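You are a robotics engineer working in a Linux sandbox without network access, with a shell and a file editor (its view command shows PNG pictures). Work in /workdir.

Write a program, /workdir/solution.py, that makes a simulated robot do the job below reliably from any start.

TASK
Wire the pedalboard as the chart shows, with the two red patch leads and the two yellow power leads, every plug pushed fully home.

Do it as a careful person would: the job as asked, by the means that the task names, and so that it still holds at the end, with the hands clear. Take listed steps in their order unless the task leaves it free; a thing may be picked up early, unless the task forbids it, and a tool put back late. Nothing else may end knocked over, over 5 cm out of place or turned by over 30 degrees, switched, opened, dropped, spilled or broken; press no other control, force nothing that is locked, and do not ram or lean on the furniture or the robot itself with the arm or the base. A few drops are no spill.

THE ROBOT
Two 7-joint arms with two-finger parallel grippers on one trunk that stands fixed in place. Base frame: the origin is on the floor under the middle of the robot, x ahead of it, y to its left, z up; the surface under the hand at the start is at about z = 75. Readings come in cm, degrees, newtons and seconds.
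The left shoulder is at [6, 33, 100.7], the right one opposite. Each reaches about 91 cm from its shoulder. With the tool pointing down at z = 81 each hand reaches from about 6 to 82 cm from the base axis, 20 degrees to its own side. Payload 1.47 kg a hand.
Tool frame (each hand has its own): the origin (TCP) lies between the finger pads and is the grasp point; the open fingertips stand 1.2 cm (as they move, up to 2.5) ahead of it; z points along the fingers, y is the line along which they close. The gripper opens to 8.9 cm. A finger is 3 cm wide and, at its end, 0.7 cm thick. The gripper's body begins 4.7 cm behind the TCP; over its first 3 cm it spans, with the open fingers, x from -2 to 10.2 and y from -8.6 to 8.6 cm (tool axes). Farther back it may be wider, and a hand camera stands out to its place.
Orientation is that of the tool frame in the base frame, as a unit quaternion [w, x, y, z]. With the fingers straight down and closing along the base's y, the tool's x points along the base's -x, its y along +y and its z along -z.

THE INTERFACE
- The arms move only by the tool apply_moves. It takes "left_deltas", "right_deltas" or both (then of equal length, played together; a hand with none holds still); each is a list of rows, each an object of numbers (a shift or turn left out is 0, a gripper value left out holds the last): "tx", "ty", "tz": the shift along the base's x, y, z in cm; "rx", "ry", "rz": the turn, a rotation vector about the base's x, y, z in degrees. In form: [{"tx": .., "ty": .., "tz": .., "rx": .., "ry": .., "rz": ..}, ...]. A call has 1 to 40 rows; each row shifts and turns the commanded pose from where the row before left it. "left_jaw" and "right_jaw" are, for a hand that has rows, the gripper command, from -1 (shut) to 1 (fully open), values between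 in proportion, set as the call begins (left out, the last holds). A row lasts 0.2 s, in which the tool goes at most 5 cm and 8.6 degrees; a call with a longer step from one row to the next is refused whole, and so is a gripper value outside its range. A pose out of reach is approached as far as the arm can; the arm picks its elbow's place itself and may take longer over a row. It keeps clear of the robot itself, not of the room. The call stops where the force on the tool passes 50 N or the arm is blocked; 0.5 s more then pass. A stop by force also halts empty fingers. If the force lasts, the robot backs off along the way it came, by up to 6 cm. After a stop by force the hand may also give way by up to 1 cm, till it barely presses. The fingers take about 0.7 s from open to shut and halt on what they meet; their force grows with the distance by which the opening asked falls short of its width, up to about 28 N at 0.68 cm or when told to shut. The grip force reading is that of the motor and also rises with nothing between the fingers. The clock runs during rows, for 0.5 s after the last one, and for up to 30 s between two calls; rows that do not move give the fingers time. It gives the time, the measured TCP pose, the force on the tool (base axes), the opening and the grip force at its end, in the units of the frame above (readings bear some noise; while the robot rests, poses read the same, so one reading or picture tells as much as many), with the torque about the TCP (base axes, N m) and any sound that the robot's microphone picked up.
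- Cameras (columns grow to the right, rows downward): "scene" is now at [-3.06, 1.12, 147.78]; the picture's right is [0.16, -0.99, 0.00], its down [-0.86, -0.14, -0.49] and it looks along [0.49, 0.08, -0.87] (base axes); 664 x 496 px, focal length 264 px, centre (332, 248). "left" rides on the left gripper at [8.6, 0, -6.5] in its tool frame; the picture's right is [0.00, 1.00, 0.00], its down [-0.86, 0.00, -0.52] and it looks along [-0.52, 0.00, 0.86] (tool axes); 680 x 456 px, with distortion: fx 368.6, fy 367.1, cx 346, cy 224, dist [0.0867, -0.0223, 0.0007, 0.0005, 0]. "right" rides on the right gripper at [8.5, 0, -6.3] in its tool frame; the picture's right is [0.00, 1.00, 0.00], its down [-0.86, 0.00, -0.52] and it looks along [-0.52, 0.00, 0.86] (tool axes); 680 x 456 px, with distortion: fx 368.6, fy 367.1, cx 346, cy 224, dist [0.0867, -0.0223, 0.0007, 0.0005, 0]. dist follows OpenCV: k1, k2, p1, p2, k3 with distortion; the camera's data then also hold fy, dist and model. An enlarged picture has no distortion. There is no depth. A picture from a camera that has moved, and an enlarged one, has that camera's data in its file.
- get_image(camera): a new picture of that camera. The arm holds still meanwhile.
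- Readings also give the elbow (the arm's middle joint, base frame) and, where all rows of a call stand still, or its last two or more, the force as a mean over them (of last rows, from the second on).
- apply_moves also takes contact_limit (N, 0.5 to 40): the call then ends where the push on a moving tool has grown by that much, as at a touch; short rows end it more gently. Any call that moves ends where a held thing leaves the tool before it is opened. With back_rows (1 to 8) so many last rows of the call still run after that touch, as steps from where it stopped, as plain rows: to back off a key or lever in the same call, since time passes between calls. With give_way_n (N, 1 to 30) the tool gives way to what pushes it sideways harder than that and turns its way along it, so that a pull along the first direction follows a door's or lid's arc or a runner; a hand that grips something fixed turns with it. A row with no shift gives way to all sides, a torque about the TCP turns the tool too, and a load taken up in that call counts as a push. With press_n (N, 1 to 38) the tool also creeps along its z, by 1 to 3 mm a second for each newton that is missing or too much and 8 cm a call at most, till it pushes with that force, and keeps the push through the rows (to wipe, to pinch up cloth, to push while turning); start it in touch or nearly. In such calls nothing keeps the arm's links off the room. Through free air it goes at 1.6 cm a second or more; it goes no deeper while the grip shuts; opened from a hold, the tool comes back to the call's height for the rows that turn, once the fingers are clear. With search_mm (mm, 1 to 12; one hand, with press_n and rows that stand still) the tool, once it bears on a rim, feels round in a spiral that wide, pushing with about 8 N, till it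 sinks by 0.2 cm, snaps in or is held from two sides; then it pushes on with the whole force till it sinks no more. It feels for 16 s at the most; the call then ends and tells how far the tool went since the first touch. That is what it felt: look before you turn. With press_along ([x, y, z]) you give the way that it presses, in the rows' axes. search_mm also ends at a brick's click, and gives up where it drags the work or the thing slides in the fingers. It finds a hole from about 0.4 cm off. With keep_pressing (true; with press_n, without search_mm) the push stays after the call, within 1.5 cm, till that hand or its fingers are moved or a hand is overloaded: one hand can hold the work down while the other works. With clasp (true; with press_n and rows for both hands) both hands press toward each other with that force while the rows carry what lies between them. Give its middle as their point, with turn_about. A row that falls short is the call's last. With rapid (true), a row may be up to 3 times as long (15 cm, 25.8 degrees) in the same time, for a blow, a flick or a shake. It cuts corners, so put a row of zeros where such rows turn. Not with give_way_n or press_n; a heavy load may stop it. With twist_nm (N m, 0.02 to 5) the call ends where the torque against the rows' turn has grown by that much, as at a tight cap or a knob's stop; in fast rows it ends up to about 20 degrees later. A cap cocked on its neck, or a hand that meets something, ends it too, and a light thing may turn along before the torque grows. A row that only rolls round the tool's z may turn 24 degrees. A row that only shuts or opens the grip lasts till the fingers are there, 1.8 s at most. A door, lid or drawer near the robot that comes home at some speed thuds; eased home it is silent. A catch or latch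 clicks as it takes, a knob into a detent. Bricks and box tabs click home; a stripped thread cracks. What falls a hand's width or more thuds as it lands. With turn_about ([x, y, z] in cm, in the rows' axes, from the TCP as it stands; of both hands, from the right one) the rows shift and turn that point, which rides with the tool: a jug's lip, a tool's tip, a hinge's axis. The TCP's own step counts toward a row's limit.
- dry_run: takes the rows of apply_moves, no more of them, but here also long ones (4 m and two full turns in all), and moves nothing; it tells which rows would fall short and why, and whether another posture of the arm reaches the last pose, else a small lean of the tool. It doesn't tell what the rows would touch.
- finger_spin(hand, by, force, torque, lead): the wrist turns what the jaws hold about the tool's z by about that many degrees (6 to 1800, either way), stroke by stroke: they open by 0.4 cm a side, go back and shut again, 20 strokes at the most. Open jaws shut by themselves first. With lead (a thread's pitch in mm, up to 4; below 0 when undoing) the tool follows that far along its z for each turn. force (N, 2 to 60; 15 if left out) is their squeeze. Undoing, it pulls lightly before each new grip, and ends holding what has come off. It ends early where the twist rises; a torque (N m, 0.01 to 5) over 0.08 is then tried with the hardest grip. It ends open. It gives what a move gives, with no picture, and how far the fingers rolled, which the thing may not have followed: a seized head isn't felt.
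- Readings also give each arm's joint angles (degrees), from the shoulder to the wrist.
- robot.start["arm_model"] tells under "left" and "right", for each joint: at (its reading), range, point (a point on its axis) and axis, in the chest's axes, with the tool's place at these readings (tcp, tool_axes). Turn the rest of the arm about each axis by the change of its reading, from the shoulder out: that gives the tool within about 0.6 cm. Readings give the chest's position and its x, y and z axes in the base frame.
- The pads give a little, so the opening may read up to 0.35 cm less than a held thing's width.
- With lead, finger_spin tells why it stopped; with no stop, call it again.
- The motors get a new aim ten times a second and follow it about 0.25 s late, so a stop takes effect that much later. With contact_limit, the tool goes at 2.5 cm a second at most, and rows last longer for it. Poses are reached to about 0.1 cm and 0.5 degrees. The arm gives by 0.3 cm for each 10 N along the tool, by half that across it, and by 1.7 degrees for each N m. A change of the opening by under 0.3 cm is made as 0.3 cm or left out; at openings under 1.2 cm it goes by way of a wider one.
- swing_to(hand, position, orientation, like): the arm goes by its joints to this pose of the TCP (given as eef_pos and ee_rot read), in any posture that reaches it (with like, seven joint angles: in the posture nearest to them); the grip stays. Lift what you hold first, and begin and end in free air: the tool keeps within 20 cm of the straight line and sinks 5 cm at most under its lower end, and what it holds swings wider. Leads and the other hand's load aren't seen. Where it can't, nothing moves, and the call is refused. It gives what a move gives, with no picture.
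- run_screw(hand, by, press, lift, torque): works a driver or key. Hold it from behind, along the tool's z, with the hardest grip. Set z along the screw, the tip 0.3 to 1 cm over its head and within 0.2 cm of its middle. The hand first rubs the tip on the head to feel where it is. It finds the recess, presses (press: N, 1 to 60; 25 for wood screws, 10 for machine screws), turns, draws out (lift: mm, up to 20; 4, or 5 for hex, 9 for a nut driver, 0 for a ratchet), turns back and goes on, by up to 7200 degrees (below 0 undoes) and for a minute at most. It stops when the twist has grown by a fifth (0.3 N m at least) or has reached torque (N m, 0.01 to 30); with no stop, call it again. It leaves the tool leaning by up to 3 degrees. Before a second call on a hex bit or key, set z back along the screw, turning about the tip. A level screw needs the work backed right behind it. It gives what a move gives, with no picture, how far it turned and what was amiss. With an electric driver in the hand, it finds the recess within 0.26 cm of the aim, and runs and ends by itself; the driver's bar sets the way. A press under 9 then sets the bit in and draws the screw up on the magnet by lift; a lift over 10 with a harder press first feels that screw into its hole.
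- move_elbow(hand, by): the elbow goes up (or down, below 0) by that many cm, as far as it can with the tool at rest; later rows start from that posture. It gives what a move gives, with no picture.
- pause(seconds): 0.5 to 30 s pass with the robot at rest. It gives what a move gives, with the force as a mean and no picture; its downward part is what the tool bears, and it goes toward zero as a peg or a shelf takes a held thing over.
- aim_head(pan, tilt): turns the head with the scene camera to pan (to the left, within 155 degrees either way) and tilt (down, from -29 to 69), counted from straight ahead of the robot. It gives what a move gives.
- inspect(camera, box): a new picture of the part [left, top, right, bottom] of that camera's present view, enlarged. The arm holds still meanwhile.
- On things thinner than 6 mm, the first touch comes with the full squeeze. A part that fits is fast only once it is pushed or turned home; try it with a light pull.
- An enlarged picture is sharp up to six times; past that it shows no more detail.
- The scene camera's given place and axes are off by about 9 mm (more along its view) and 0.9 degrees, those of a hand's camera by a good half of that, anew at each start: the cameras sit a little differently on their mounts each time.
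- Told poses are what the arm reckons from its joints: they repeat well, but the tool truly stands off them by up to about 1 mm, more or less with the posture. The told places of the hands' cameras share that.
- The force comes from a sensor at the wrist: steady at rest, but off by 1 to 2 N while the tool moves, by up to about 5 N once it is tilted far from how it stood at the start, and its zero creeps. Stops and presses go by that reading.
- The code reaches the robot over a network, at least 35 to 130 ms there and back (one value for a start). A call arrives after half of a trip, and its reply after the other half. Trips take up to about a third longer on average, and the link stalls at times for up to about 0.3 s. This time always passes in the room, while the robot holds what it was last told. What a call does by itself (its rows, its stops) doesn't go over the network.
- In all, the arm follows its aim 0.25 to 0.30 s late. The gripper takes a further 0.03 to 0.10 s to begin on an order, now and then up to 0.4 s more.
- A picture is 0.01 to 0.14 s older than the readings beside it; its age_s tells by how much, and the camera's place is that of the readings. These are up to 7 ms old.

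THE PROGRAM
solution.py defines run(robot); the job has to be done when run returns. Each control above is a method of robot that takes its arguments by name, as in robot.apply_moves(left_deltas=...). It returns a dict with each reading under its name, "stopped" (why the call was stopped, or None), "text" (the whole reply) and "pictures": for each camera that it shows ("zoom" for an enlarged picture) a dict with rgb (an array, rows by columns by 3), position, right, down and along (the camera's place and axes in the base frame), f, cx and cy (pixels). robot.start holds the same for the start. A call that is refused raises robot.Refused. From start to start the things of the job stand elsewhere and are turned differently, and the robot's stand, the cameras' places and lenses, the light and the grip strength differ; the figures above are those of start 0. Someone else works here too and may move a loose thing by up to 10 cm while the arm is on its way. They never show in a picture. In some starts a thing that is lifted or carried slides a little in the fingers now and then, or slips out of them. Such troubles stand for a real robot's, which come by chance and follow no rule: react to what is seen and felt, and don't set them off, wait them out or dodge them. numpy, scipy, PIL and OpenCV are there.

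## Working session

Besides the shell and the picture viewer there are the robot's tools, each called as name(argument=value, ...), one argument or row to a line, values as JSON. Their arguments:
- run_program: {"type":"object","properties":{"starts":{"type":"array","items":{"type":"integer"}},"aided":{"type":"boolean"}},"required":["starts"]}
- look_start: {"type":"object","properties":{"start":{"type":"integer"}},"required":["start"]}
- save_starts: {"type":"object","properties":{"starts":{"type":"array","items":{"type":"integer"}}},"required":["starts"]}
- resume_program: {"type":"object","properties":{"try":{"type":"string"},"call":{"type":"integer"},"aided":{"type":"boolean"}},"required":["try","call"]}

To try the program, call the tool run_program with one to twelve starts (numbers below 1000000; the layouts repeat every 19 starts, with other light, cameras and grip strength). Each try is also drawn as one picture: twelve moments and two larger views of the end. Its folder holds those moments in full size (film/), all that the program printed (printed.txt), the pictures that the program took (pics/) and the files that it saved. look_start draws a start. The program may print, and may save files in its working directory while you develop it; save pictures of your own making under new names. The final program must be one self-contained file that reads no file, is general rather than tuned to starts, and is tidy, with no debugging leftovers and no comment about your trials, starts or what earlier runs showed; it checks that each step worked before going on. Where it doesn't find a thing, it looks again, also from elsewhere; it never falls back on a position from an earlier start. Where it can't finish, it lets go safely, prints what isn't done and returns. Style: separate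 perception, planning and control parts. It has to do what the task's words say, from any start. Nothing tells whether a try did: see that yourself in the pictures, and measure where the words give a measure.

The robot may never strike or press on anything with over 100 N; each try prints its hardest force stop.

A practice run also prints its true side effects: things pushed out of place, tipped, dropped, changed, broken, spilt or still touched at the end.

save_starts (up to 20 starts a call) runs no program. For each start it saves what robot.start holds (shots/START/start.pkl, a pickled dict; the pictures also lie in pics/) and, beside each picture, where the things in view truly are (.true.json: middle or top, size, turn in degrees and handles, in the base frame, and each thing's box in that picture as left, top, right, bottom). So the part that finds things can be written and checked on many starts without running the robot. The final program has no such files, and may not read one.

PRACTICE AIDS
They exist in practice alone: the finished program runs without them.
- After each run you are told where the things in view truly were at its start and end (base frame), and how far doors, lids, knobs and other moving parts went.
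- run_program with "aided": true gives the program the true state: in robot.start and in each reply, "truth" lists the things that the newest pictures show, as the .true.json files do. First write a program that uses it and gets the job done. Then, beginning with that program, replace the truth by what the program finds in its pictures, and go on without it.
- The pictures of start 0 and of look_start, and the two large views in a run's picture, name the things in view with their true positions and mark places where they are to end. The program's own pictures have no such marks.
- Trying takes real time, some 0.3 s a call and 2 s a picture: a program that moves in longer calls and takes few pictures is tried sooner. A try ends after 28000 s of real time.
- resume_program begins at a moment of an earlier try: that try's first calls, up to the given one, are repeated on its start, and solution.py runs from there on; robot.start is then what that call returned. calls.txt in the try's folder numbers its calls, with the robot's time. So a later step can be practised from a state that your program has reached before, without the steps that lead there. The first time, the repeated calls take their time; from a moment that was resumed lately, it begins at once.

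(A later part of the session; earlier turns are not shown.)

```bash
cd /workdir && cat src/e_plan.py
```

```text
# ======================================================================================
# Planning: which plug next, with which hand, and by which way
#
# The cables are springy and the plugs roll. A short red lead is wired one end after the other.
# A long yellow one would whip about, so it is hung up and then held by both its plugs.
# ======================================================================================

SHOULDERS = {hand: np.array([6.0, 33.0 * SIDE[hand], 100.7]) for hand in HANDS}
EASY_YAW = {hand: -40.0 * SIDE[hand] for hand in HANDS}      # the middle of a wrist's range
PARKED = {hand: Pose(np.array([30.0, 48.0 * SIDE[hand], 108.0]), -70.0 * SIDE[hand])
          for hand in HANDS}
PARKED_JOINTS = [15.0, -47.0, -29.0, 130.0, -21.0, 92.0, -77.0]      # with the elbow drawn back
HOVER_HEIGHT = 13.5       # of the TCP: the fingertips pass over the knobs
CARRY_HEIGHT = 18.0       # of the TCP: a held lead's cable passes over the others
LOW_TIPS = 0.1            # height of the fingertips in a grasp on the table
HIGH_TIPS = 0.45          # the same where they have to shut above a cable
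STAND_OFF = 1.5           # between a plug's tip and its socket before it goes in
HANG = np.array([0.0, 8.0, 35.7])      # from the far plug of a hanging lead to the left hand
SLACK = 3.4               # how far one plug of a lying lead moves before the other one follows

# Points on the hand, with the fingers nearly shut: toward the camera, across, above the tips.
HAND_POINTS = np.array(
    [(x, side * y, h)
     for h, depth, y in ((0, 1.5, 2.1), (3, 1.6, 3.3), (5, 2.0, 4.3), (7.2, 2.0, 4.7))
     for x in (-depth, 0, depth) for side in (-1, -0.5, 0, 0.5, 1)]
    + [(x, y, 7.4) for x in (4, 6, 8, 10.3) for y in (-2.6, 0, 2.6)])


@dataclass
class Grasp:
    """A hand's pose on a lead's plug or, without one, in its bend; and the fingers' opening.

    A grasp is `backward` where the plug's tip points away from the hand's camera.
    """
    lead: Lead
    plug: Plug
    hand: str
    pose: Pose
    opening: float
    backward: bool
    cost: float

    @property
    def socket(self):
        return self.plug and self.plug.socket


@dataclass
class Step:
    """Take hold of a lead, carry it along `way`, and put each hand's plug into its socket.

    Without sockets the way ends on the table; without a way the plug is only pushed on in its
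    socket. `spot` is where the way is to leave the lead's other plug.
    """
    grasp: Grasp
    way: list
    cost: float
    sockets: dict = None
    spot: np.ndarray = None


# ---- poses ----

def hover_pose(board, pose, height=HOVER_HEIGHT):
    return pose.at_height(board.table + height)


def grasp_pose(point, yaw, tips):
    """The pose with the fingers round a point and their tips at the level `tips`."""
    return Pose(np.r_[point[:2], tips + FINGER_REACH], yaw)


def grip_point(plug):
    return plug.at(plug.kind.barrel - GRIP_SETBACK)


def plug_in_hand(plug, pose):
    """A plug in the frame of the tool that has shut on it, centred between the pads."""
    neck, axis = (plug.neck - pose.position) @ pose.axes, plug.axis @ pose.axes
    return Plug(plug.kind, neck * [1, 0, 1], unit(axis * [1, 0, 1]))


def aimed_pose(board, hand, held, socket, distance=STAND_OFF):
    """The tool pose that points a held plug straight at a socket, its tip that far from it.

    At a far socket the hand leans toward its shoulder, which only rolls the plug.
    """
    facing, hole = np.sign(held.axis[0]), board.socket(socket)
    yaw = EASY_YAW[hand] + wrap(board.yaw + 90 * (1 - facing) - EASY_YAW[hand])
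    lean = -25.0 * facing * SIDE[hand] * ramp(gap(hole, SHOULDERS[hand]), 65, 75)
    pose = Pose(np.zeros(3), yaw, facing * np.degrees(np.arcsin(held.axis[2])), lean)
    return pose.shifted(hole - distance * board.inward - pose.place(held).tip)


def viewing_pose(target, yaw, tilt, distance):
    """The tool pose from which the hand's camera looks at a point from that distance."""
    axes = Pose(target, yaw, tilt).axes
    return Pose(target - axes @ (distance * CAMERA_AXES[2] + CAMERA), yaw, tilt)


def watching_pose(board, hand, socket):
    """The pose from which a hand sees a socket and the plug before it from the side."""
    side = SIDE[hand]
    pose = Pose(board.at(18.0, SOCKETS[socket][0] + 28.5 * side, SOCKET_HEIGHT + 19.0),
                board.yaw + 90 * side, -20.0)
    return pose.shifted(-pose.axes @ CAMERA)


def calibration_pose(board, hand, number):
    """One of six poses from which a hand's camera sees the sockets from different sides."""
    along, turn, tilt, distance = ((0, 0, -25, 30), (0, 0, -22, 19), (3, 45, -15, 20),
                                   (3, -15, -15, 20), (-5, 0, -2, 24), (0, 25, -30, 24))[number]
    side = SIDE[hand]
    middle = np.clip(10 * side - board.y / 2, -16, 16)
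    return viewing_pose(board.at(0, middle + along * side, SOCKET_HEIGHT),
                        board.yaw + (turn - 180) * side, tilt, distance)


def overview_pose(board, hand):
    """The pose from which a hand's camera sees the table before the board."""
    return viewing_pose(board.at(5.0, 11.0 * SIDE[hand]), board.yaw - 180 * SIDE[hand], 0.0, 48.0)


def way_between(board, start, goal):
    """Back from the board, up, across and down again."""
    back = start.shifted(-board.inward * max(0.0, 5.5 - board.local(start.position)[0]))
    return [back] + [hover_pose(board, pose, CARRY_HEIGHT) for pose in (back, goal)] + [goal]


# ---- what an arm can reach, and where the fingers have room ----

def reach_strain(hand, places):
    """How hard places are to reach with the fingers down: 0 at ease, 1 at about the limit."""
    distance = gap(places, SHOULDERS[hand])
    furthest = np.interp(places[..., 2], (85, 105, 120), (71, 64, 52))
    return np.maximum(np.maximum((distance - furthest + 14) / 14, (32 - distance) / 10), 0)


def reach_cost(hand, places):
    effort = reach_strain(hand, places)
    return 3 * effort ** 2 + 25 * ramp(effort, 0.8, 1.1)


def strain(hand, pose):
    """How awkward a pose is for an arm and its wrist, on the same scale."""
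    below_wrist = pose.position - 25.0 * pose.axes[:, 2] * [1, 1, 0]
    return max(reach_strain(hand, below_wrist), (abs(pose.yaw - EASY_YAW[hand]) - 110) / 55)


def wrist_poses(point, yaw, tips):
    """The hands and poses in reach that lay the fingers along a line, also the other way round."""
    for hand, halves in itertools.product(HANDS, range(-2, 3)):
        pose = grasp_pose(point, wrap(yaw) + 180.0 * halves, tips)
        if strain(hand, pose) < 1.2:
            yield hand, pose, halves % 2 == 1


def board_clearance(survey, pose):
    """Least distance between a hand that stands on the table and the board with its plugs."""
    points = (pose.position - UP * FINGER_REACH + HAND_POINTS[:, :1] * heading(pose.yaw)
              + HAND_POINTS[:, 1:2] * heading(pose.yaw + 90) + HAND_POINTS[:, 2:] * UP)
    u, v, h = survey.board.local(points).T
    least = np.maximum(u - 0.3, abs(v) - BOARD_HALF_LENGTH).min()
    for name in survey.proud:
        place, kind = SOCKETS[name]
        outside = [u - kind.barrel - kind.boot, abs(v - place) - kind.radius,
                   h - SOCKET_HEIGHT - kind.radius]
        least = min(least, np.max(outside, axis=0).min())
    return least


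def lead_chain(lead):
    """Points along a whole lead, from tip to tip, with their radii."""
    kind = lead.kind
    along = np.arange(-kind.boot, kind.barrel + kind.shaft, 0.4)
    radii = np.where((along < 0) | (along > kind.barrel), kind.shaft_radius, kind.radius)
    ends = [np.c_[plug.at(along), radii] for plug in lead.plugs]
    cable = np.c_[lead.cable, np.full(len(lead.cable), kind.cable_radius)]
    return np.concatenate([end[::-1] for end in ends[:1]] + [cable] + ends[1:])


def clutter(survey, without=None, near=None, spare=0.0):
    """Points on all leads, with their radii; left out are a lead, or its part round a point.

    The height of a cable in the air isn't seen, so it counts twice along the line of sight.
    """
    parts, table = [np.zeros((0, 4))], survey.board.table
    for lead in survey.leads:
        chain = lead_chain(lead)
        if lead is without:
            if near is None:
                continue
            run = np.r_[0, np.cumsum(gap(chain[1:], chain[:-1]))]
            nearest = np.linalg.norm(chain[:, :3] - near, axis=1).argmin()
            chain = chain[abs(run - run[nearest]) > spare]
        aloft = chain[(chain[:, 2] > table + 0.4) & (chain[:, 3] < 0.25)]
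        higher = np.minimum(aloft[:, 2:3] + 3, table + SOCKET_HEIGHT)
        parts += [chain, np.c_[survey.view.onto(aloft[:, :3], higher), aloft[:, 3]]]
    return np.concatenate(parts)


def loose_plugs(survey, without):
    """The middles of the plugs that lie on the table, but for those of one lead."""
    return np.reshape([grip_point(plug) for lead in survey.leads if lead is not without
                       for plug in lead.plugs if not plug.socket], (-1, 3))


def nearest_gap(places, things):
    return np.min(gap(places[..., None, :], things), axis=-1, initial=9.0)


def finger_room(things, point, yaw, opening, tips):
    """Least distance between things and the patch that the fingers come down on and sweep."""
    things = things[things[:, 2] + things[:, 3] > tips]
    offsets = things[:, :3] - point
    along = abs(offsets @ heading(yaw)) - FINGER_HALF_WIDTH
    across = abs(offsets @ heading(yaw + 90)) - opening / 2 - FINGER_THICKNESS
    outside = np.hypot(np.maximum(along, 0), np.maximum(across, 0))
    return np.min(outside + np.minimum(np.maximum(along, across), 0) - things[:, 3], initial=5.0)


def ground_cost(survey, things, places):
    """What it costs to have a plug lie at each of these places: 0 in the clear."""
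    u, v, _ = np.moveaxis(survey.board.local(places), -1, 0)
    room, brink = nearest_gap(places, things), survey.table.look_up(survey.table.inland, places)
    return (8 * ramp(room, 5.0, 1.5) + ramp(room, 9.0, 5.0) + 8 * ramp(brink, 5.0, 2.0)
            + ramp(u, 13, 9) + 12 * ramp(u, 8, 4) + 12 * ramp(abs(v), 22, 30))


def open_ground(survey, things):
    """Places before the board, and the cost of having a plug at each."""
    places = survey.board.at(*(grid.ravel() for grid in np.mgrid[10:25.0, -26:26.0]))
    return places, ground_cost(survey, things, places)


# ---- grasps ----

def standing_grasps(survey, lead, plug, point, yaw, tips, opening, cost):
    """The grasps with the fingers at a place on the table that keep the hand off the board."""
    grasps = []
    for hand, pose, backward in wrist_poses(point, yaw, survey.board.table + tips):
        margin = board_clearance(survey, pose)
        if margin > 0.4:
            extra = 2 * ramp(margin, 1.5, 0.4) + 3 * strain(hand, pose) ** 2
            grasps.append(Grasp(lead, plug, hand, pose, opening, backward, cost + extra))
    return grasps


def plug_grasps(survey, lead, plug):
    """The ways to take a plug by its barrel, on the table or in its socket.

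    In a tight place a finger comes down close beside it, and may roll a neighbour aside a little.
    """
    kind, point, yaw = plug.kind, grip_point(plug), yaw_of(plug.axis)
    things = clutter(survey, lead, point, kind.shaft + GRIP_SETBACK + 0.5)
    things, fits = things[gap(things, point) < 5], []
    if plug.socket:
        tips, opening = SOCKET_HEIGHT - kind.radius - 0.2, 2 * kind.radius + 1.0
        room = finger_room(things, point, yaw, opening, survey.board.table + tips)
        return [Grasp(lead, plug, hand, pose, opening, backward,
                      6 * ramp(room, 0.3, -0.5) + 3 * strain(hand, pose) ** 2)
                for hand, pose, backward in wrist_poses(point, yaw, survey.board.table + tips)]
    for tips, left, right in itertools.product((LOW_TIPS, min(HIGH_TIPS, kind.radius - 0.11)),
                                               (0.7, 0.4, 0.15), (0.7, 0.4, 0.15)):
        middle = point + (left - right) / 2 * heading(yaw + 90)
        opening = 2 * kind.radius + left + right
        room = finger_room(things, middle, yaw, opening, survey.board.table + tips)
        cost = (2 * ramp(room, 1.0, 0.2) + 6 * ramp(room, 0.2, -0.2) + 2 * (tips > LOW_TIPS)
                + ramp(np.array([left, right]), 0.7, 0.15) ** 2 @ (1.5, 1.5))
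        fits += [(middle, yaw, tips, opening, cost)] * bool(room > -0.2)
    return fits and standing_grasps(survey, lead, plug, *min(fits, key=lambda fit: fit[-1]))


def middle_of(lead):
    """The point between a lead's plugs."""
    return np.mean([grip_point(plug) for plug in lead.plugs], axis=0)


def bend_of(lead):
    """The point of a lead's cable that lies furthest from its plugs."""
    return lead.cable[gap(lead.cable, middle_of(lead)).argmax()]


def hooks(survey, lead):
    """The ways to stand the shut fingers inside the bend of a lead that lies doubled."""
    bend, things = bend_of(lead), clutter(survey)
    if gap(lead.cable[[0, -1]], bend).min() < 0.25 * lead.kind.cable:
        return []
    yaw = yaw_of(bend - middle_of(lead))
    points = [bend - back * heading(yaw) + aside * heading(yaw + 90)
              for back in (2.8, 3.6, 4.4) for aside in (0, -0.7, 0.7)]
    costs = [8 * ramp(finger_room(things, point, yaw, 0.0, survey.board.table), 1.0, 0.0) ** 2
             for point in points]
    return standing_grasps(survey, lead, None, points[np.argmin(costs)], yaw, LOW_TIPS, 0.0,
                           min(costs)) * bool(min(costs) < 8)


def start_pose(board, grasp):
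    """Where a hand's way begins: on the table, or before the socket that it has drawn from."""
    way_out = bool(grasp.socket) * (STAND_OFF + grasp.lead.kind.shaft)
    return grasp.pose.shifted(-way_out * board.inward)


# ---- steps that wire a lead ----

def winding(lead, plug):
    """How far a lead turns in all, from its other end to this plug's tip (left is positive)."""
    path = np.r_[lead.cable_from(plug)[::-1], [plug.tip]]
    return wrap(np.diff(yaw_of(np.diff(path, axis=0)))).sum()


def aimings(survey, lead, plug, socket):
    """The grasps that can bring a plug before a socket, each with the pose there and a cost."""
    for grasp in plug_grasps(survey, lead, plug):
        aimed = aimed_pose(survey.board, grasp.hand, plug_in_hand(plug, grasp.pose), socket)
        effort = strain(grasp.hand, aimed.shifted(survey.board.inward * (STAND_OFF + 2)))
        if effort < 1.3:
            yield grasp, aimed, (grasp.cost + 3 * grasp.backward + 3 * effort ** 2
                                 + 0.1 * abs(aimed.lean) + gap(plug.neck, aimed.position) / 15)


def finishes(survey, lead, plug, socket):
    """The ways to put in the loose plug of a lead whose other end is in."""
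    for grasp, aimed, cost in aimings(survey, lead, plug, socket):
        twisted = abs(winding(lead, plug) + aimed.yaw - grasp.pose.yaw) > 360
        way = way_between(survey.board, grasp.pose, aimed)
        yield Step(grasp, way, cost + 3 * twisted, {grasp.hand: socket})
< truncated lines 328-352 >
...over_pose(board, start_pose(board, grasp), 24.0), top, top.shifted(-4 * UP),
               aimed.shifted(3 * UP), aimed]
        yield Step(grasp, way, cost + costs[curl] + 3 * strain(grasp.hand, top) ** 2,
                   {grasp.hand: socket}, spot)


def lifted_pose(board, pose):
    return replace(hover_pose(board, pose, CARRY_HEIGHT), tilt=0.0, lean=0.0)


def way_out(survey, grasp):
    """How a hand first gets its lead out from under wired ones, low over the table; and a cost."""
    board, start, chain = survey.board, start_pose(survey.board, grasp), lead_chain(grasp.lead)
    loops = [other.cable for other in survey.leads if other.sockets and other is not grasp.lead]
    above = [loop for loop in loops if nearest_gap(chain, loop).min() < 0.6]
    if grasp.socket or not above:
        return [start], 0.0
    length = 7.0 + np.max((start.position - np.concatenate(above)) @ board.inward, initial=-7.0)
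    way = [start.shifted(2.5 * UP - out * board.inward) for out in (0, length)]
    if nearest_gap(np.linspace(way[0].position, way[1].position), np.concatenate(loops)).min() < 1.2:
        return [start], 14.0
    return way, 2.0


def hanging_place(board, hand):
    """Where a long lead's far plug is to hang from a hand: ahead of the robot, over the table."""
    x, _, z = board.at(19.0, 0.0, 18.6)
    return np.array([x, 4.0 * SIDE[hand], z])


def hanging_way(board, grasp, start):
    """The way on which a hand lifts a long lead clear of the table, its plug pointing outward."""
    side, facing = SIDE[grasp.hand], -1 if grasp.backward else 1
    top = Pose(hanging_place(board, grasp.hand) + HANG * [1, side, 1],
               90.0 * side * facing, -35.0 * facing)
    lifted = lifted_pose(board, start)
    return [lifted, lifted.shifted((top.position - lifted.position) * [0.3, 0.3, 0.65]), top]


def catching_pose(hand, neck, short=0.0):
    """The pose with level fingers round a power plug that hangs tip down, or that much short."""
    pose = Pose(grip_point(Plug(POWER, neck, -UP)), 75.0 * SIDE[hand], -90.0)
    return pose.shifted(-(FINGER_REACH - 1.2 + short) * pose.axes[:, 2])


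def spread_pose(hand, pose, place):
    """The pose, fingers down again, in which a hand holds its end of a lead caught at a place."""
    return Pose(place + [0.0, 13.0 * SIDE[hand], 2.0], pose.yaw)


def touching(survey, lead):
    """The kinds of the loose leads that lie on or under this one."""
    return [other.kind for other in survey.leads if other is not lead and not other.sockets
            and nearest_gap(lead_chain(lead), lead_chain(other)).min() < 0.8]


def two_handed(survey, lead, plug, link):
    """The ways to begin a long lead at this plug, for both hands to wire it together.

    It ends up as a plain loop where the hand takes the end that curls toward its own side.
    """
    sockets = dict(zip(HANDS, sorted(link, key=lambda name: -SOCKETS[name][0])))
    for grasp in plug_grasps(survey, lead, plug):
        way, cost = way_out(survey, grasp)
        way += hanging_way(survey.board, grasp, way[-1])
        cost += (grasp.cost + 4 * grasp.backward + 8 * len(touching(survey, lead))
                 + 3 * ramp(SIDE[grasp.hand] * winding(lead, plug), 0, 120)
                 + reach_cost(grasp.hand, way[-2].position))
        yield Step(grasp, way, cost, sockets, hanging_place(survey.board, grasp.hand))


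def span(link):
    return abs(SOCKETS[link[0]][0] - SOCKETS[link[1]][0])


def loop_ground(board, link):
    """Points of the table that a link's lead will hang over."""
    (left, kind), (right, _) = SOCKETS[link[0]], SOCKETS[link[1]]
    reach = 4 + np.sqrt(kind.cable ** 2 - span(link) ** 2) / 2
    across = np.linspace(left, right, int(span(link)))
    return board.at(*np.meshgrid(np.arange(4, reach), across)).reshape(-1, 3)


def open_links(survey, links):
    """The links that no lead makes yet."""
    return [link for link in links
            if not any(set(lead.sockets) == set(link) for lead in survey.leads)]


def wait_cost(link, todo):
    """Short links come first, so that the long leads come to lie on top; above all the red."""
    low, high = sorted(SOCKETS[name][0] for name in link)
    return sum(16.0 if SOCKETS[other[0]][1] is JACK and low < SOCKETS[other[0]][0] < high else 3.0
               for other in todo if span(other) < span(link) - 1)


def haul_cost(survey, lead, link, todo):
    """What it costs in carrying to give that link to this lead rather than to the other one."""
    def haul(lead, link):
        return gap(lead.cable.mean(0), sum(map(survey.board.socket, link)) / 2) ** 2 / 100

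    costs = [haul(lead, link) + haul(other, second) - haul(lead, second) - haul(other, link)
             for other in survey.leads if other is not lead and other.kind is lead.kind
             for second in todo if second != link and SOCKETS[second[0]][1] is lead.kind]
    return np.clip(max(costs, default=0.0), 0, 8)


def patch_ground(board, links):
    """Points of the table that the red leads hang over, once they are wired."""
    return np.reshape([loop_ground(board, link) for link in links
                       if SOCKETS[link[0]][1] is JACK], (-1, 3))


def burial_cost(survey, lead, link, links):
    """What it costs that this link's lead will hang over others that have yet to be taken.

    A yellow lead can be towed out from under a red one, as long as its bend stays within reach.
    """
    board, ground, cost = survey.board, loop_ground(survey.board, link), 0.0
    for other in survey.leads:
        if other is lead or other.sockets:
            continue
        if lead.kind is POWER:
            cost += 24 * ramp(nearest_gap(lead_chain(other), ground), 1.5, 0.5).mean() ** 0.5
        elif other.kind is POWER:
            bend = bend_of(other)
            free = nearest_gap(bend, patch_ground(board, links)) > 6 and board.local(bend)[1] < 25
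            nearest = min(nearest_gap(grip_point(plug), ground) for plug in other.plugs)
            cost += (7 if free else 25) * ramp(nearest, 2.8, 1.8)
    return cost


def wiring_steps(survey, links):
    """Steps that finish a lead, begin one, or begin a begun one anew, each with an extra cost."""
    todo, begun = open_links(survey, links), any(len(lead.sockets) == 1 for lead in survey.leads)
    for lead, link in itertools.product(survey.leads, todo):
        if (SOCKETS[link[0]][1] is not lead.kind or len(lead.sockets) == 2
                or any(name in survey.proud and name not in lead.sockets for name in link)):
            continue
        choice = (wait_cost(link, todo) + haul_cost(survey, lead, link, todo)
                  + burial_cost(survey, lead, link, links))
        for plug in lead.plugs:
            extra = choice + (9 if plug.socket else 25 * begun)
            if lead.sockets and not plug.socket:
                extra, steps = 0, [step for socket, mate in (link, link[::-1]) if mate in lead.sockets
                                   for step in finishes(survey, lead, plug, socket)]
            elif lead.kind is POWER:
                steps = two_handed(survey, lead, plug, link)
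            else:
                steps = [*layings(survey, lead, plug, *link), *layings(survey, lead, plug, *link[::-1])]
            yield from ((step, extra) for step in steps)


# ---- steps that clear the way ----

def carried(points, start, ends, turns):
    """Where points go with a hand that goes from `start` to each of `ends`, turning by `turns`."""
    level, angles = (points - start) * [1, 1, 0], np.radians(turns)[:, None, None]
    return (points - level + (ends - start)[:, None]
            + level * np.cos(angles) + np.cross(UP, level) * np.sin(angles))


def outline(lead):
    """The places of a lead's plugs and, last, of its bend."""
    return np.array([grip_point(plug) for plug in lead.plugs] + [bend_of(lead)])


def trailings(grasp):
    """Straight pulls with a hook: the hand's ends and turns, and the lead's outline after each.

    The lead swings in behind the hook as a trailer does.
    """
    start, lead = grasp.pose.position, grasp.lead
    aside, length = (grid.ravel() for grid in np.mgrid[-60:61:10.0, 4:25:2.0])
    way = heading(yaw_of(start - middle_of(lead)) + aside)
    lag = np.arctan(np.tan(np.radians(aside / 2)) * np.exp(-length / (0.35 * lead.kind.cable)))
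    ends, turns = start + length[:, None] * way, aside - 2 * np.degrees(lag)
    return ends + way, turns, carried(outline(lead), start, ends, turns)


def nudgings(grasp):
    """Straight moves of a held plug: the hand's ends and turns, and the lead's outline after each.

    The rest of the lead follows half the turn, and lags by its slack.
    """
    start, before = grasp.pose.position, outline(grasp.lead)
    x, y, turns = (grid.ravel() for grid in np.mgrid[-12:13:1.5, -12:13:1.5, -40:41:40.0])
    ends = start + np.c_[x, y, np.zeros_like(x)]
    moves = carried(before, start, ends, turns / 2) - before
    slack = np.minimum(np.linalg.norm(moves, axis=-1), SLACK * (gap(before, start) > 1))
    return ends, turns, before + moves - slack[..., None] * unit(moves)


def lying_cost(survey, lead, things, outlines):
    """What it costs to have a lead lie in each of these outlines: 0 in the clear."""
    plugs, bends = outlines[:, :-1], outlines[:, -1]
    legs, (u, v, _) = np.linspace(plugs.mean(1), bends, 5)[1:], survey.board.local(bends).T
    return (ground_cost(survey, things, plugs).sum(1)
            + 4 * ramp(gap(plugs[:, 0], plugs[:, -1]), 4, 2)
            + 4 * ramp(nearest_gap(legs, things), 4.0, 2.0).max(0)
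            + 6 * ramp(nearest_gap(legs, loose_plugs(survey, lead)), 6.0, 4.0).max(0)
            + 12 * ramp(u, 6, 3) + 12 * ramp(-v, 35, 40))


def fall_risk(survey, outlines):
    """What it costs that a towed lead, which may stray from its outline, could go over the edge."""
    brink = survey.table.look_up(survey.table.inland, outlines)
    return 15 * ramp(brink[:, :-1], 7, 3).max(1) + 10 * ramp(brink[:, -1], 6, 1)


def tows(survey, lead, reserved):
    """The ways to drag a loose lead low over the table, clear of all else and of `reserved` points."""
    board, things = survey.board, clutter(survey, lead)[::2, :3]
    avoided, before = np.r_[things, reserved], outline(lead)[None]
    present = lying_cost(survey, lead, avoided, before)
    for grasp in hooks(survey, lead) + [grasp for plug in lead.plugs
                                        for grasp in plug_grasps(survey, lead, plug)]:
        start = grasp.pose.shifted(0.3 * UP * bool(grasp.plug))
        ends, turns, outlines = nudgings(grasp) if grasp.plug else trailings(grasp)
        costs, length = lying_cost(survey, lead, avoided, outlines), gap(ends, start.position)
        track, dragged = np.linspace(start.position, ends, 7)[1:], ramp(length, SLACK, 2 * SLACK)
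        costs += (20 * ramp(present - costs, 7, 2) + (0.3 if grasp.plug else 0.1) * length
                  + 0.02 * abs(turns) + 8 * ramp(nearest_gap(track, things), 3.0, 1.0).max(0)
                  + dragged * (18 * len(touching(survey, lead)) + fall_risk(survey, outlines))
                  + 20 * (survey.table.look_up(survey.table.inland, ends) < 3)
                  + reach_cost(grasp.hand, ends) + 4 * ramp(board.local(ends)[:, 1], 24, 30))
        best = costs.argmin()
        end = Pose(ends[best] * [1, 1, 0] + start.position * UP, start.yaw + turns[best])
        eased = end.shifted(1.5 * unit(start.position - end.position))
        way = [start, end] if grasp.plug else [start, end, eased, eased.shifted(6 * UP)]
        if board_clearance(survey, end) > 1 and strain(grasp.hand, end) < 1.2:
            yield Step(grasp, way, costs[best] + grasp.cost)


def blocked_plugs(survey, lead):
    """The red plugs on the table that can't be taken only because this lead lies in the way."""
    without = replace(survey, leads=[other for other in survey.leads if other is not lead])
    return [plug for other in without.leads if other.kind is JACK for plug in other.plugs
            if not any(plug_grasps(survey, other, end) for end in other.plugs if not end.socket)
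            and not plug.socket and plug_grasps(without, other, plug)]


def clearing_steps(survey, links):
    """Steps that tow a loose lead which lies badly or is in the way, each with an extra cost."""
    todo, begun = open_links(survey, links), any(len(lead.sockets) == 1 for lead in survey.leads)
    for lead in survey.leads:
        if lead.sockets or not any(SOCKETS[link[0]][1] is lead.kind for link in todo):
            continue
        blocked = np.reshape([grip_point(plug) for plug in blocked_plugs(survey, lead)], (-1, 3))
        extra = 5 + 14 * (begun and not len(blocked))
        if lead.kind is JACK:
            extra += 18 * any(plug_grasps(survey, lead, plug) for plug in lead.plugs)
        yield from ((step, extra) for step in
                    tows(survey, lead, np.r_[blocked, patch_ground(survey.board, todo)]))


def touching_pose(survey):
    """A hand and a pose with its fingertips on the barest part of the table."""
    places, _ = open_ground(survey, clutter(survey))
    brink = survey.table.look_up(survey.table.inland, places)
    place = places[np.minimum(nearest_gap(places, clutter(survey)), brink).argmax()]
    hand = min(HANDS, key=lambda hand: reach_strain(hand, place))
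    return hand, grasp_pose(place, PARKED[hand].yaw, survey.board.table)


def resting_way(survey, lead, pose):
    """The way on which a hand lays the plug that it holds on clear table close by."""
    places, costs = open_ground(survey, clutter(survey, lead))
    place = places[(costs + 0.4 * gap(places, pose.position)).argmin()]
    return way_between(survey.board, pose, grasp_pose(place, pose.yaw, survey.board.table + 0.4))


# ---- the choice ----

def repeat_cost(step, old):
    """What a step costs on top for being like one that has been taken and has led back here."""
    new_pose, old_pose = step.grasp.pose, old.grasp.pose
    same_place = gap(new_pose.position, old_pose.position) < 1.5
    same_hold = step.grasp.hand == old.grasp.hand and abs(new_pose.yaw - old_pose.yaw) < 30
    if step.spot is not None and step.grasp.socket:
        return 3 * (old.spot is not None and gap(step.spot, old.spot) < 5) + same_place * same_hold
    return 3 * same_place * (1 + same_hold) + 2 * (not step.sockets and not old.sockets)


def next_steps(survey, links, unseated, taken):
    """All steps that may help now, best first; `unseated` are sockets whose plugs aren't home."""
    options = [(Step(grasp, [], grasp.cost, {grasp.hand: plug.socket}), -20)
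               for lead in survey.leads for plug in lead.plugs if plug.socket in unseated
               for grasp in plug_grasps(survey, lead, plug)]
    options += [*wiring_steps(survey, links), *clearing_steps(survey, links)]
    steps = [replace(step, cost=step.cost + extra + sum(repeat_cost(step, old) for old in taken))
             for step, extra in options]
    return sorted(steps, key=lambda step: step.cost)
```

```bash
cd /workdir && cat src/f_control.py
```

```text
# ======================================================================================
# Control: the arms, the cameras and the steps of the job
# ======================================================================================

MOST_STEPS = 26           # the job takes six where nothing is in the way
BACK_OFF = 0.08           # by which fingertips rise off what they have touched


class Trouble(Exception):
    """A step didn't go as planned; the job goes on from a fresh look at the table."""


class Arms:
    """Moves the two hands and keeps their last readings."""

    def __init__(self, robot):
        self.robot = robot
        self.reading = robot.start
        self.troubles = (Trouble, robot.Refused)

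    def pose(self, hand):
        w, x, y, z = self.reading[f"{hand}_ee_rot"]
        turn = Rotation.from_quat([x, y, z, w]) * Rotation.from_euler("x", 180, degrees=True)
        yaw, lean, tilt = turn.as_euler("ZXY", degrees=True)
        return Pose(np.array(self.reading[f"{hand}_eef_pos"], float),
                    EASY_YAW[hand] + wrap(yaw - EASY_YAW[hand]), -tilt, lean)

    def force(self, hand):
        return np.array(self.reading[f"{hand}_contact_force"], float)

    def width(self, hand):
        return self.reading[f"{hand}_gripper_width"]

    def rows(self, ways, shift, turn):
        """Rows that take each hand through its poses, in step, each within `shift` and `turn`."""
        paths = np.array([[np.r_[pose.position, pose.yaw, pose.tilt, pose.lean]
                           for pose in (self.pose(hand), *way)] for hand, way in ways.items()])
        legs = np.diff(paths, axis=1)
        counts = np.maximum(np.linalg.norm(legs[..., :3], axis=-1) / shift,
                            abs(legs[..., 3:]).sum(-1) / turn).max(0).astype(int) + 1
        rows = {}
        for hand, path in zip(ways, paths):
            stops = [np.linspace(a, b, n, endpoint=False) for a, b, n in zip(path, path[1:], counts)]
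            poses = [Pose(stop[:3], *stop[3:]) for stop in np.concatenate(stops + [path[[-1, -1]]])]
            rows[hand] = [self.row(b.position - a.position,
                                   Rotation.from_matrix(b.axes @ a.axes.T).as_rotvec(degrees=True))
                          for a, b in zip(poses, poses[1:])]
        return rows

    @staticmethod
    def row(shift=(0, 0, 0), spin=(0, 0, 0)):
        return dict(zip(("tx", "ty", "tz", "rx", "ry", "rz"), map(float, np.r_[shift, spin])))

    def play(self, rows, **options):
        """Run each hand's rows; a stop on the way is trouble."""
        for first in range(0, max(map(len, rows.values())), 40):
            self.reading = self.robot.apply_moves(
                **{f"{hand}_deltas": each[first:first + 40] for hand, each in rows.items()},
                **options)
            if self.reading["stopped"]:
                raise Trouble(self.reading["stopped"])

    def move(self, hand, *poses, speed=20.0, **options):
        self.play(self.rows({hand: poses}, speed / 5, 8.0), **options)

    def nudge(self, hand, shift):
        self.play({hand: [self.row(shift)]})

    def settle(self, hand, pose, **options):
        """Go to a pose and work off what the arm falls short of it."""
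        for _ in range(4):
            self.move(hand, pose, speed=10.0, **options)
            now = self.pose(hand)
            miss = np.linalg.norm(now.position - pose.position)
            if miss < 0.07 and abs(now.yaw - pose.yaw) < 0.7:
                return
        if miss > 0.3:
            raise Trouble(f"{hand} hand doesn't reach its place")

    def carry(self, ways):
        """Move slowly, stopping at a tug, and check that the fingers still hold what they held."""
        widths = {hand: self.width(hand) for hand in ways}
        self.play(self.rows(ways, 2.0, 8.0), contact_limit=8)
        if any(self.width(hand) < width - 0.3 for hand, width in widths.items()):
            raise Trouble("a hand has lost its hold")

    def search(self, hand, direction):
        """Feel round for a hole with the tip of what the hand holds."""
        self.reading = self.robot.apply_moves(
            **{f"{hand}_deltas": [self.row()] * 2}, press_n=9, search_mm=8,
            press_along=[float(c) for c in direction])

    def set_fingers(self, hand, width):
        jaw = float(np.clip(2 * width / 8.9 - 1, -1, 1))
        self.play({hand: [self.row()] * 3}, **{f"{hand}_jaw": jaw})

    def reaches(self, hand, poses):
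        rows = self.rows({hand: poses}, 20.0, 60.0)[hand]
        try:
            return "every row is in reach" in self.robot.dry_run(**{f"{hand}_deltas": rows})["text"]
        except self.robot.Refused:
            return False

    def park(self, hand):
        """Take an empty hand up and out of the head's view, the arm always in the same posture."""
        now = self.pose(hand)
        if np.linalg.norm(now.position - PARKED[hand].position) > 1:
            self.move(hand, now.at_height(max(now.position[2], TABLE_Z + 18)), PARKED[hand])
        if abs(np.subtract(self.reading[f"{hand}_joint angles"], PARKED_JOINTS)).max() > 36:
            self.reading = self.robot.swing_to(
                hand=hand, position=list(self.reading[f"{hand}_eef_pos"]),
                orientation=list(self.reading[f"{hand}_ee_rot"]), like=PARKED_JOINTS)


class Eyes:
    """Takes the pictures and keeps what they have shown of the board and the cameras' mounts."""

    def __init__(self, arms):
        self.arms, self.robot = arms, arms.robot
        self.mounts = {camera: NO_MOUNT for camera in HANDS + ("scene",)}
        self.head = self.board = None

    def look(self, camera):
        picture = self.robot.get_image(camera=camera)["pictures"][camera]
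        if camera == "scene":
            self.head = picture
        return View(picture, self.mounts[camera])

    def lens(self, camera):
        """The geometry of a camera where it stands now."""
        if camera == "scene":
            return View(self.head, self.mounts[camera])
        pose = self.arms.pose(camera)
        right, down, along = CAMERA_AXES @ pose.axes.T
        return View(dict(self.robot.start["pictures"][camera], right=right, down=down, along=along,
                         position=pose.position + pose.axes @ CAMERA), self.mounts[camera])

    def zoom(self, camera, points):
        """An enlarged view of the part of a camera's picture that holds the points."""
        reply = self.robot.inspect(camera=camera, box=self.lens(camera).box(points))
        return View(reply["pictures"]["zoom"], self.mounts[camera])

    def zoom_on(self, camera, u_range, v_range, h_range):
        return self.zoom(camera, self.board.at(*np.meshgrid(u_range, v_range, h_range)))

    def front_views(self):
        return [self.zoom_on("scene", (-7, 9), v_range, (4, 8)) for v_range in ((-28, 4), (-4, 28))]

    def table_views(self, camera):
        return [self.zoom_on(camera, (-1, 30), (v - 15, v + 15), (0, 6)) for v in (0, 24, -24)]

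    def seek_board(self):
        """The board's rough pose; the head turns where the board isn't in view."""
        for aim in (None, None, (0, 55), (25, 55), (-25, 55), (0, 42), (0, 66)):
            if aim:
                self.arms.reading = self.robot.aim_head(pan=aim[0], tilt=aim[1])
            board = find_board(self.look("scene"))
            if board:
                return board
        raise Trouble("the pedalboard isn't in view")

    def read_chart(self):
        for u_range, v_range in (((-36, -20), (-30, 30)), ((-46, -12), (-42, 42))):
            links = read_chart(self.zoom_on("scene", u_range, v_range, (2, 27)).rgb)
            if links:
                return links
        raise Trouble("the chart can't be read")

    def picture_sockets(self):
        """Pictures of the sockets by each camera, those of the hands from many sides."""
        pictures = {"scene": [view.picture for view in self.front_views()]}
        self.board = fit_sockets(pictures["scene"], self.board, NO_MOUNT, (3, 3, 0, 3),
                                 (0, 0, 1.5, 0, 0, 1), (7, 0.6)).board
        for hand in HANDS:
            pictures[hand] = []
            for number in range(6):
                self.arms.move(hand, calibration_pose(self.board, hand, number))
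                pictures[hand].append(self.look(hand).picture)
                if number == 0:
                    self.board = first_fit(pictures[hand][0], self.board)
            self.arms.park(hand)
        pictures["scene"] += [view.picture for view in self.front_views()]
        return pictures

    def calibrate(self, pictures, table):
        rig = fit_rig(pictures, replace(self.board, table=table))
        if not rig:
            raise Trouble("the cameras don't agree on the sockets")
        self.board, self.mounts = rig

    def track_board(self, views, slacks=(0.6,)):
        """Bring the board's pose up to date; False where too few sockets show near their places."""
        fit = fit_sockets([view.picture for view in views], self.board, self.mounts["scene"],
                          (0.3, 0.3, 0, 0.5), np.zeros(6), slacks)
        if fit.support >= 2 and fit.board.moved_from(self.board) > 0.06:
            self.board = fit.board
        return fit.support >= 2

    def survey(self, known):
        """Survey the table from the head, and follow the board however far it has gone."""
        views = self.table_views("scene")
        if not self.track_board(views):
            self.board = replace(self.seek_board(), table=self.board.table)
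            views = self.table_views("scene")
            if not self.track_board(views, (1.0, 0.6)) and not self.track_board(views, (4, 0.6)):
                raise Trouble("the sockets aren't in view")
        return survey_table(views, self.board, known)

    def glance(self, camera, known):
        """Survey the table with any camera, the board taken to stand where it stood."""
        return survey_table(self.table_views(camera), self.board, known)

    def hanging_plug(self, hand, place):
        """The plug that hangs near a place, as the head and a hand see it once it is still."""
        around, last = place + 7.0 * np.r_[np.eye(3), -np.eye(3)], None
        for _ in range(5):
            plug = hanging_plug([self.look(hand), self.zoom("scene", around)], place)
            if plug and last and np.linalg.norm(plug.neck - last.neck) < 0.25:
                return plug
            self.robot.pause(seconds=2.0)
            last = plug
        raise Trouble("no plug hangs still where it should")

    def held_plug(self, hand, expected, socket):
        """How a plug lies in the fingers before its socket, as the other hand's camera sees it."""
        pose, board = self.arms.pose(hand), self.board
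        plug, hole = pose.place(expected), board.socket(socket)
        around = [plug.tip + plug.axis, plug.at(-2.4), plug.neck + UP, plug.neck - UP,
                  hole + UP + board.inward, hole - UP - board.inward]
        view = self.zoom(OTHER[hand], np.array(around))
        pixel = find_sockets(view, board, 0.5).get(socket)
        if pixel is None:
            if not self.track_board(self.front_views()):
                raise Trouble("the board isn't where it was seen")
            pixel = view.project(hole)
        seen, strength = held_plug(view, pixel - view.project(hole), pose, expected)
        return seen if strength > 0.25 else expected


class Hands:
    """Takes plugs, puts them into sockets and lets them go."""

    def __init__(self, arms, eyes):
        self.arms, self.eyes = arms, eyes
        self.held = {}           # for each hand at work, its plug in the tool's frame, or None
        self.snapped = set()     # the sockets whose plugs snapped home or had a second push
        self.missed = []         # the plugs that a close look didn't show

    def holds(self, hand):
        plug = self.held.get(hand)
        return plug is not None and self.arms.width(hand) > 1.4 * plug.kind.radius

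    def come_down(self, hand, pose, slack):
        """Lower open fingers to a pose; a touch within `slack` above it will do as well."""
        arms = self.arms
        arms.move(hand, pose.shifted(7.0 * UP))
        arms.settle(hand, pose.shifted(2.0 * UP), contact_limit=8)
        try:
            arms.move(hand, pose, speed=0.8, contact_limit=6)
        except Trouble:
            if arms.pose(hand).position[2] > pose.position[2] + slack:
                raise
            arms.move(hand, arms.pose(hand).shifted(BACK_OFF * UP))

    def feel_table(self, hand, pose):
        """The table's height, by a touch of the fingertips at about that pose."""
        self.held[hand] = None
        try:
            self.arms.set_fingers(hand, 2.4)
            self.come_down(hand, pose.shifted(-0.8 * UP), 1.6)
            return self.arms.pose(hand).position[2] - FINGER_REACH - BACK_OFF
        finally:
            self.let_go(hand)

    def look_closely(self, hand, plug):
        """A plug as the hand above it sees it. Missed a second time, it counts as hidden."""
        seen = close_look(self.eyes.look(hand), self.eyes.board, plug)
        if not seen and not any(same_plug(plug, old) for old in self.missed):
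            self.missed.append(plug)
            raise Trouble("the plug isn't where it was seen")
        return seen or plug

    def shut_on(self, hand, plug):
        arms, pose = self.arms, self.arms.pose(hand)
        arms.set_fingers(hand, 0.0)
        if abs(arms.width(hand) - 2 * plug.kind.radius) > 0.15:
            raise Trouble(f"the fingers shut to {arms.width(hand)} cm")
        self.held[hand] = plug_in_hand(plug, pose)

    def take(self, grasp):
        """Shut the fingers on a plug, or stand them in a lead's bend."""
        arms, hand, plug, pose = self.arms, grasp.hand, grasp.plug, grasp.pose
        self.held[hand] = None
        arms.set_fingers(hand, grasp.opening)
        arms.move(hand, hover_pose(self.eyes.board, pose))
        if not plug:
            return self.come_down(hand, pose, 0.15)
        if not plug.socket:
            plug = self.look_closely(hand, plug)
            pose = Pose(pose.position + (grip_point(plug) - grip_point(grasp.plug)) * [1, 1, 0],
                        pose.yaw + wrap(yaw_of(plug.axis) - yaw_of(grasp.plug.axis)))
        overlap = plug.neck[2] - pose.position[2] + FINGER_REACH
        self.come_down(hand, pose, max(0.15, overlap - 0.15))
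        self.shut_on(hand, plug)

    def catch(self, hand, place):
        """Take the plug that hangs from the other hand at about that place."""
        arms, ready = self.arms, catching_pose(hand, place, 10.0)
        self.held[hand] = None
        arms.move(hand, replace(ready.shifted([0.0, 12.0 * SIDE[hand], 10.0]), tilt=-30.0))
        for _ in range(3):
            arms.set_fingers(hand, 5.0)
            arms.move(hand, ready)
            with suppress(Trouble):
                plug = self.eyes.hanging_plug(hand, place)
                arms.move(hand, catching_pose(hand, plug.neck, 6.0))
                arms.settle(hand, catching_pose(hand, plug.neck))
                return self.shut_on(hand, plug)
        self.let_go(hand)

    def depth(self, hand, socket):
        """How far the tip of the held plug is inside a socket."""
        board, plug = self.eyes.board, self.arms.pose(hand).place(self.held[hand])
        return (plug.tip - board.socket(socket)) @ board.inward

    def push_home(self, hand, socket):
        """Feed a plug in, giving way to side loads; False where it doesn't get in."""
        arms, plug, inward = self.arms, self.held[hand], self.eyes.board.inward
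        deepest = min(plug.kind.shaft + 0.5, abs(plug.tip[0]) - FINGER_HALF_WIDTH - 0.05)
        self.snapped.discard(socket)
        arms.play({hand: [arms.row()] * 2})
        zero, searched = arms.force(hand), False
        for _ in range(50):
            load, depth = arms.force(hand) - zero, self.depth(hand, socket)
            push = -load @ inward
            if "snap" in arms.reading["text"]:
                self.snapped.add(socket)
            if socket in self.snapped or push > 24 or depth > deepest:
                break
            if push > 7 and depth < 0.3:
                if searched:
                    break
                searched = True
                arms.search(hand, inward)
                continue
            feed = 0.15 if push > 12 or (push > 3 and depth < 0.4) else 0.3
            arms.nudge(hand, feed * inward + 0.04 * (load + push * inward))
        arms.nudge(hand, 0.04 * (arms.force(hand) - zero))
        return socket in self.snapped or (depth > 0.6 * plug.kind.shaft and push < 24)

    def unplug(self, hand, socket):
        """Draw a plug out of its socket, giving up where the board follows it."""
        arms, inward = self.arms, self.eyes.board.inward
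        zero = arms.force(hand)
        self.snapped.discard(socket)
        for _ in range(30):
            load, depth = arms.force(hand) - zero, self.depth(hand, socket)
            pull = load @ inward
            if depth < -0.5:
                break
            if pull > 28 or (pull > 9 and depth < SOCKETS[socket][1].shaft - 1.2):
                arms.nudge(hand, 0.06 * load)
                raise Trouble(f"the plug doesn't come out of {socket}")
            arms.nudge(hand, -0.3 * inward + 0.04 * (load - pull * inward))
        arms.carry({hand: [arms.pose(hand).shifted(-(STAND_OFF + depth) * inward)]})

    def bring(self, hand, socket):
        """Carry a plug to its socket; the other hand keeps up if it holds the lead too."""
        arms, board = self.arms, self.eyes.board
        goals = {hand: aimed_pose(board, hand, self.held[hand], socket)}
        if self.holds(OTHER[hand]):
            goals[OTHER[hand]] = watching_pose(board, OTHER[hand], socket)
        arms.carry({each: way_between(board, arms.pose(each), goal)
                    for each, goal in goals.items()})

    def plug_in(self, hand, socket):
        """From before a socket: see how the plug lies in the fingers, aim it and push it home."""
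        arms, eyes = self.arms, self.eyes
        if OTHER[hand] not in self.held:
            with suppress(Trouble):
                arms.move(OTHER[hand], watching_pose(eyes.board, OTHER[hand], socket))
        for _ in range(3):
            plug = self.held[hand] = eyes.held_plug(hand, self.held[hand], socket)
            free_length = abs(plug.tip[0]) - FINGER_HALF_WIDTH
            if abs(plug.axis[2]) > 0.4 or free_length < 0.7 * plug.kind.shaft:
                raise Trouble("the plug has slid too far in the fingers")
            arms.settle(hand, aimed_pose(eyes.board, hand, plug, socket, 0.6), contact_limit=6)
            if self.push_home(hand, socket):
                return
            arms.move(hand, aimed_pose(eyes.board, hand, plug, socket), speed=4.0)
        raise Trouble(f"the plug doesn't go into {socket}")

    def let_go(self, hand):
        """Open the fingers, draw them up gently, out of the cables, and park the hand."""
        arms = self.arms
        del self.held[hand]
        for opening, rise in ((max(arms.width(hand), 1.0) + 1.0, 3.5), (4.5, 6.0)):
            with suppress(*arms.troubles):
                arms.set_fingers(hand, opening)
                pose = arms.pose(hand)
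                arms.move(hand, pose.shifted(-rise * pose.axes[:, 2]), contact_limit=8)
        with suppress(*arms.troubles):
            arms.park(hand)


class Job:
    """Surveys the table, picks the next step and carries it out, till the wiring is done."""

    def __init__(self, robot):
        self.arms = Arms(robot)
        self.eyes = Eyes(self.arms)
        self.hands = Hands(self.arms, self.eyes)
        self.troubles = self.arms.troubles
        self.links = None
        self.known = []          # the leads as last seen or handled
        self.taken = []          # the steps so far

    def prepare(self):
        """Read the chart, and measure the board, the table and the cameras' mounts."""
        eyes = self.eyes
        self.park()
        eyes.board = eyes.seek_board()
        links = eyes.read_chart()
        pictures = eyes.picture_sockets()
        eyes.calibrate(pictures, TABLE_Z)
        eyes.calibrate(pictures, self.hands.feel_table(*touching_pose(eyes.glance("scene", []))))
        self.links = links

    def park(self):
        for hand in sorted(HANDS, key=lambda hand: -self.arms.pose(hand).position[2]):
            with suppress(*self.troubles):
                self.arms.park(hand)

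    def feasible(self, grasp, way=()):
        poses = [hover_pose(self.eyes.board, grasp.pose), grasp.pose, *way]
        return self.arms.reaches(grasp.hand, poses)

    def put_down(self, survey, lead, which):
        """Have these hands lay what they still hold on clear table, one after the other."""
        for hand in which:
            if self.arms.width(hand) > 0.08:
                with suppress(*self.troubles):
                    self.arms.carry({hand: resting_way(survey, lead, self.arms.pose(hand))})
            self.hands.let_go(hand)

    def wire(self, survey, step, wired):
        """Put a step's plugs into their sockets; each one that is in joins the lead `wired`."""
        hands, lead = self.hands, step.grasp.lead
        self.arms.carry({step.grasp.hand: step.way})
        if len(step.sockets) == 2:
            hands.catch(OTHER[step.grasp.hand], step.spot)
            self.arms.carry({hand: [spread_pose(hand, self.arms.pose(hand), step.spot)]
                             for hand in hands.held})
        for hand in HANDS * len(step.sockets):
            self.put_down(survey, lead, [each for each in hands.held if not hands.holds(each)])
            if hand in hands.held:
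                with suppress(*self.troubles):
                    if len(step.sockets) == 2:
                        hands.bring(hand, step.sockets[hand])
                    hands.plug_in(hand, step.sockets[hand])
                    wired.plugs.append(plug_in_socket(self.eyes.board, step.sockets[hand]))
                    hands.let_go(hand)

    def carry_out(self, survey, step):
        hands, grasp, lead = self.hands, step.grasp, step.grasp.lead
        hands.take(grasp)
        if not step.sockets:
            self.arms.carry({grasp.hand: step.way})
        elif not step.way:
            hands.push_home(grasp.hand, grasp.socket)
            hands.snapped.add(grasp.socket)
        else:
            if grasp.socket:
                hands.unplug(grasp.hand, grasp.socket)
            ends = [plug for plug in lead.plugs if plug.socket and plug is not grasp.plug]
            wired = Lead(lead.kind, ends, None)
            self.known = [other for other in self.known if other is not lead] + [wired]
            try:
                self.wire(survey, step, wired)
            finally:
                self.put_down(survey, lead, list(hands.held))

    def unseated(self, survey):
        """The sockets whose plugs stand out, or neither snapped nor show that they are home."""
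        return [name for name, by in survey.proud.items()
                if (by is not None and by > 0.35)
                or (name not in self.hands.snapped and (by is None or by > 0.15))]

    def look_round(self):
        """Survey the table from the head and, while plugs are missing, from the hands too."""
        survey = self.eyes.survey(self.known)
        for hand in HANDS:
            if survey.missing:
                with suppress(*self.troubles):
                    self.arms.move(hand, overview_pose(survey.board, hand))
                    survey = min(survey, self.eyes.glance(hand, self.known),
                                 key=lambda each: each.missing)
                self.park()
        self.known = survey.leads
        return survey

    def advance(self, survey):
        """Take the best step that the arms can make; False where there is none."""
        steps = next_steps(survey, self.links, self.unseated(survey), self.taken)
        step = next((step for step in steps[:40] if self.feasible(step.grasp, step.way)), None)
        if step:
            self.taken.append(step)
            with suppress(*self.troubles):
                self.carry_out(survey, step)
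            for hand in list(self.hands.held):
                self.hands.let_go(hand)
        return step is not None

    def work(self):
        """Do the job, and give what is left undone."""
        undone, idle = ["the board and its chart weren't made out"], 0
        while idle < 4:
            idle += 1
            with suppress(*self.troubles):
                if not self.links:
                    self.prepare()
                survey = self.look_round()
                undone = [f"no lead joins {a} and {b}" for a, b in open_links(survey, self.links)]
                undone += [f"the plug in {name} isn't fully home" for name in self.unseated(survey)]
                if not undone or len(self.taken) == MOST_STEPS:
                    break
                if self.advance(survey):
                    idle = 0
            self.park()
        return undone


def run(robot):
    for item in Job(robot).work():
        print("Not done:", item)
```

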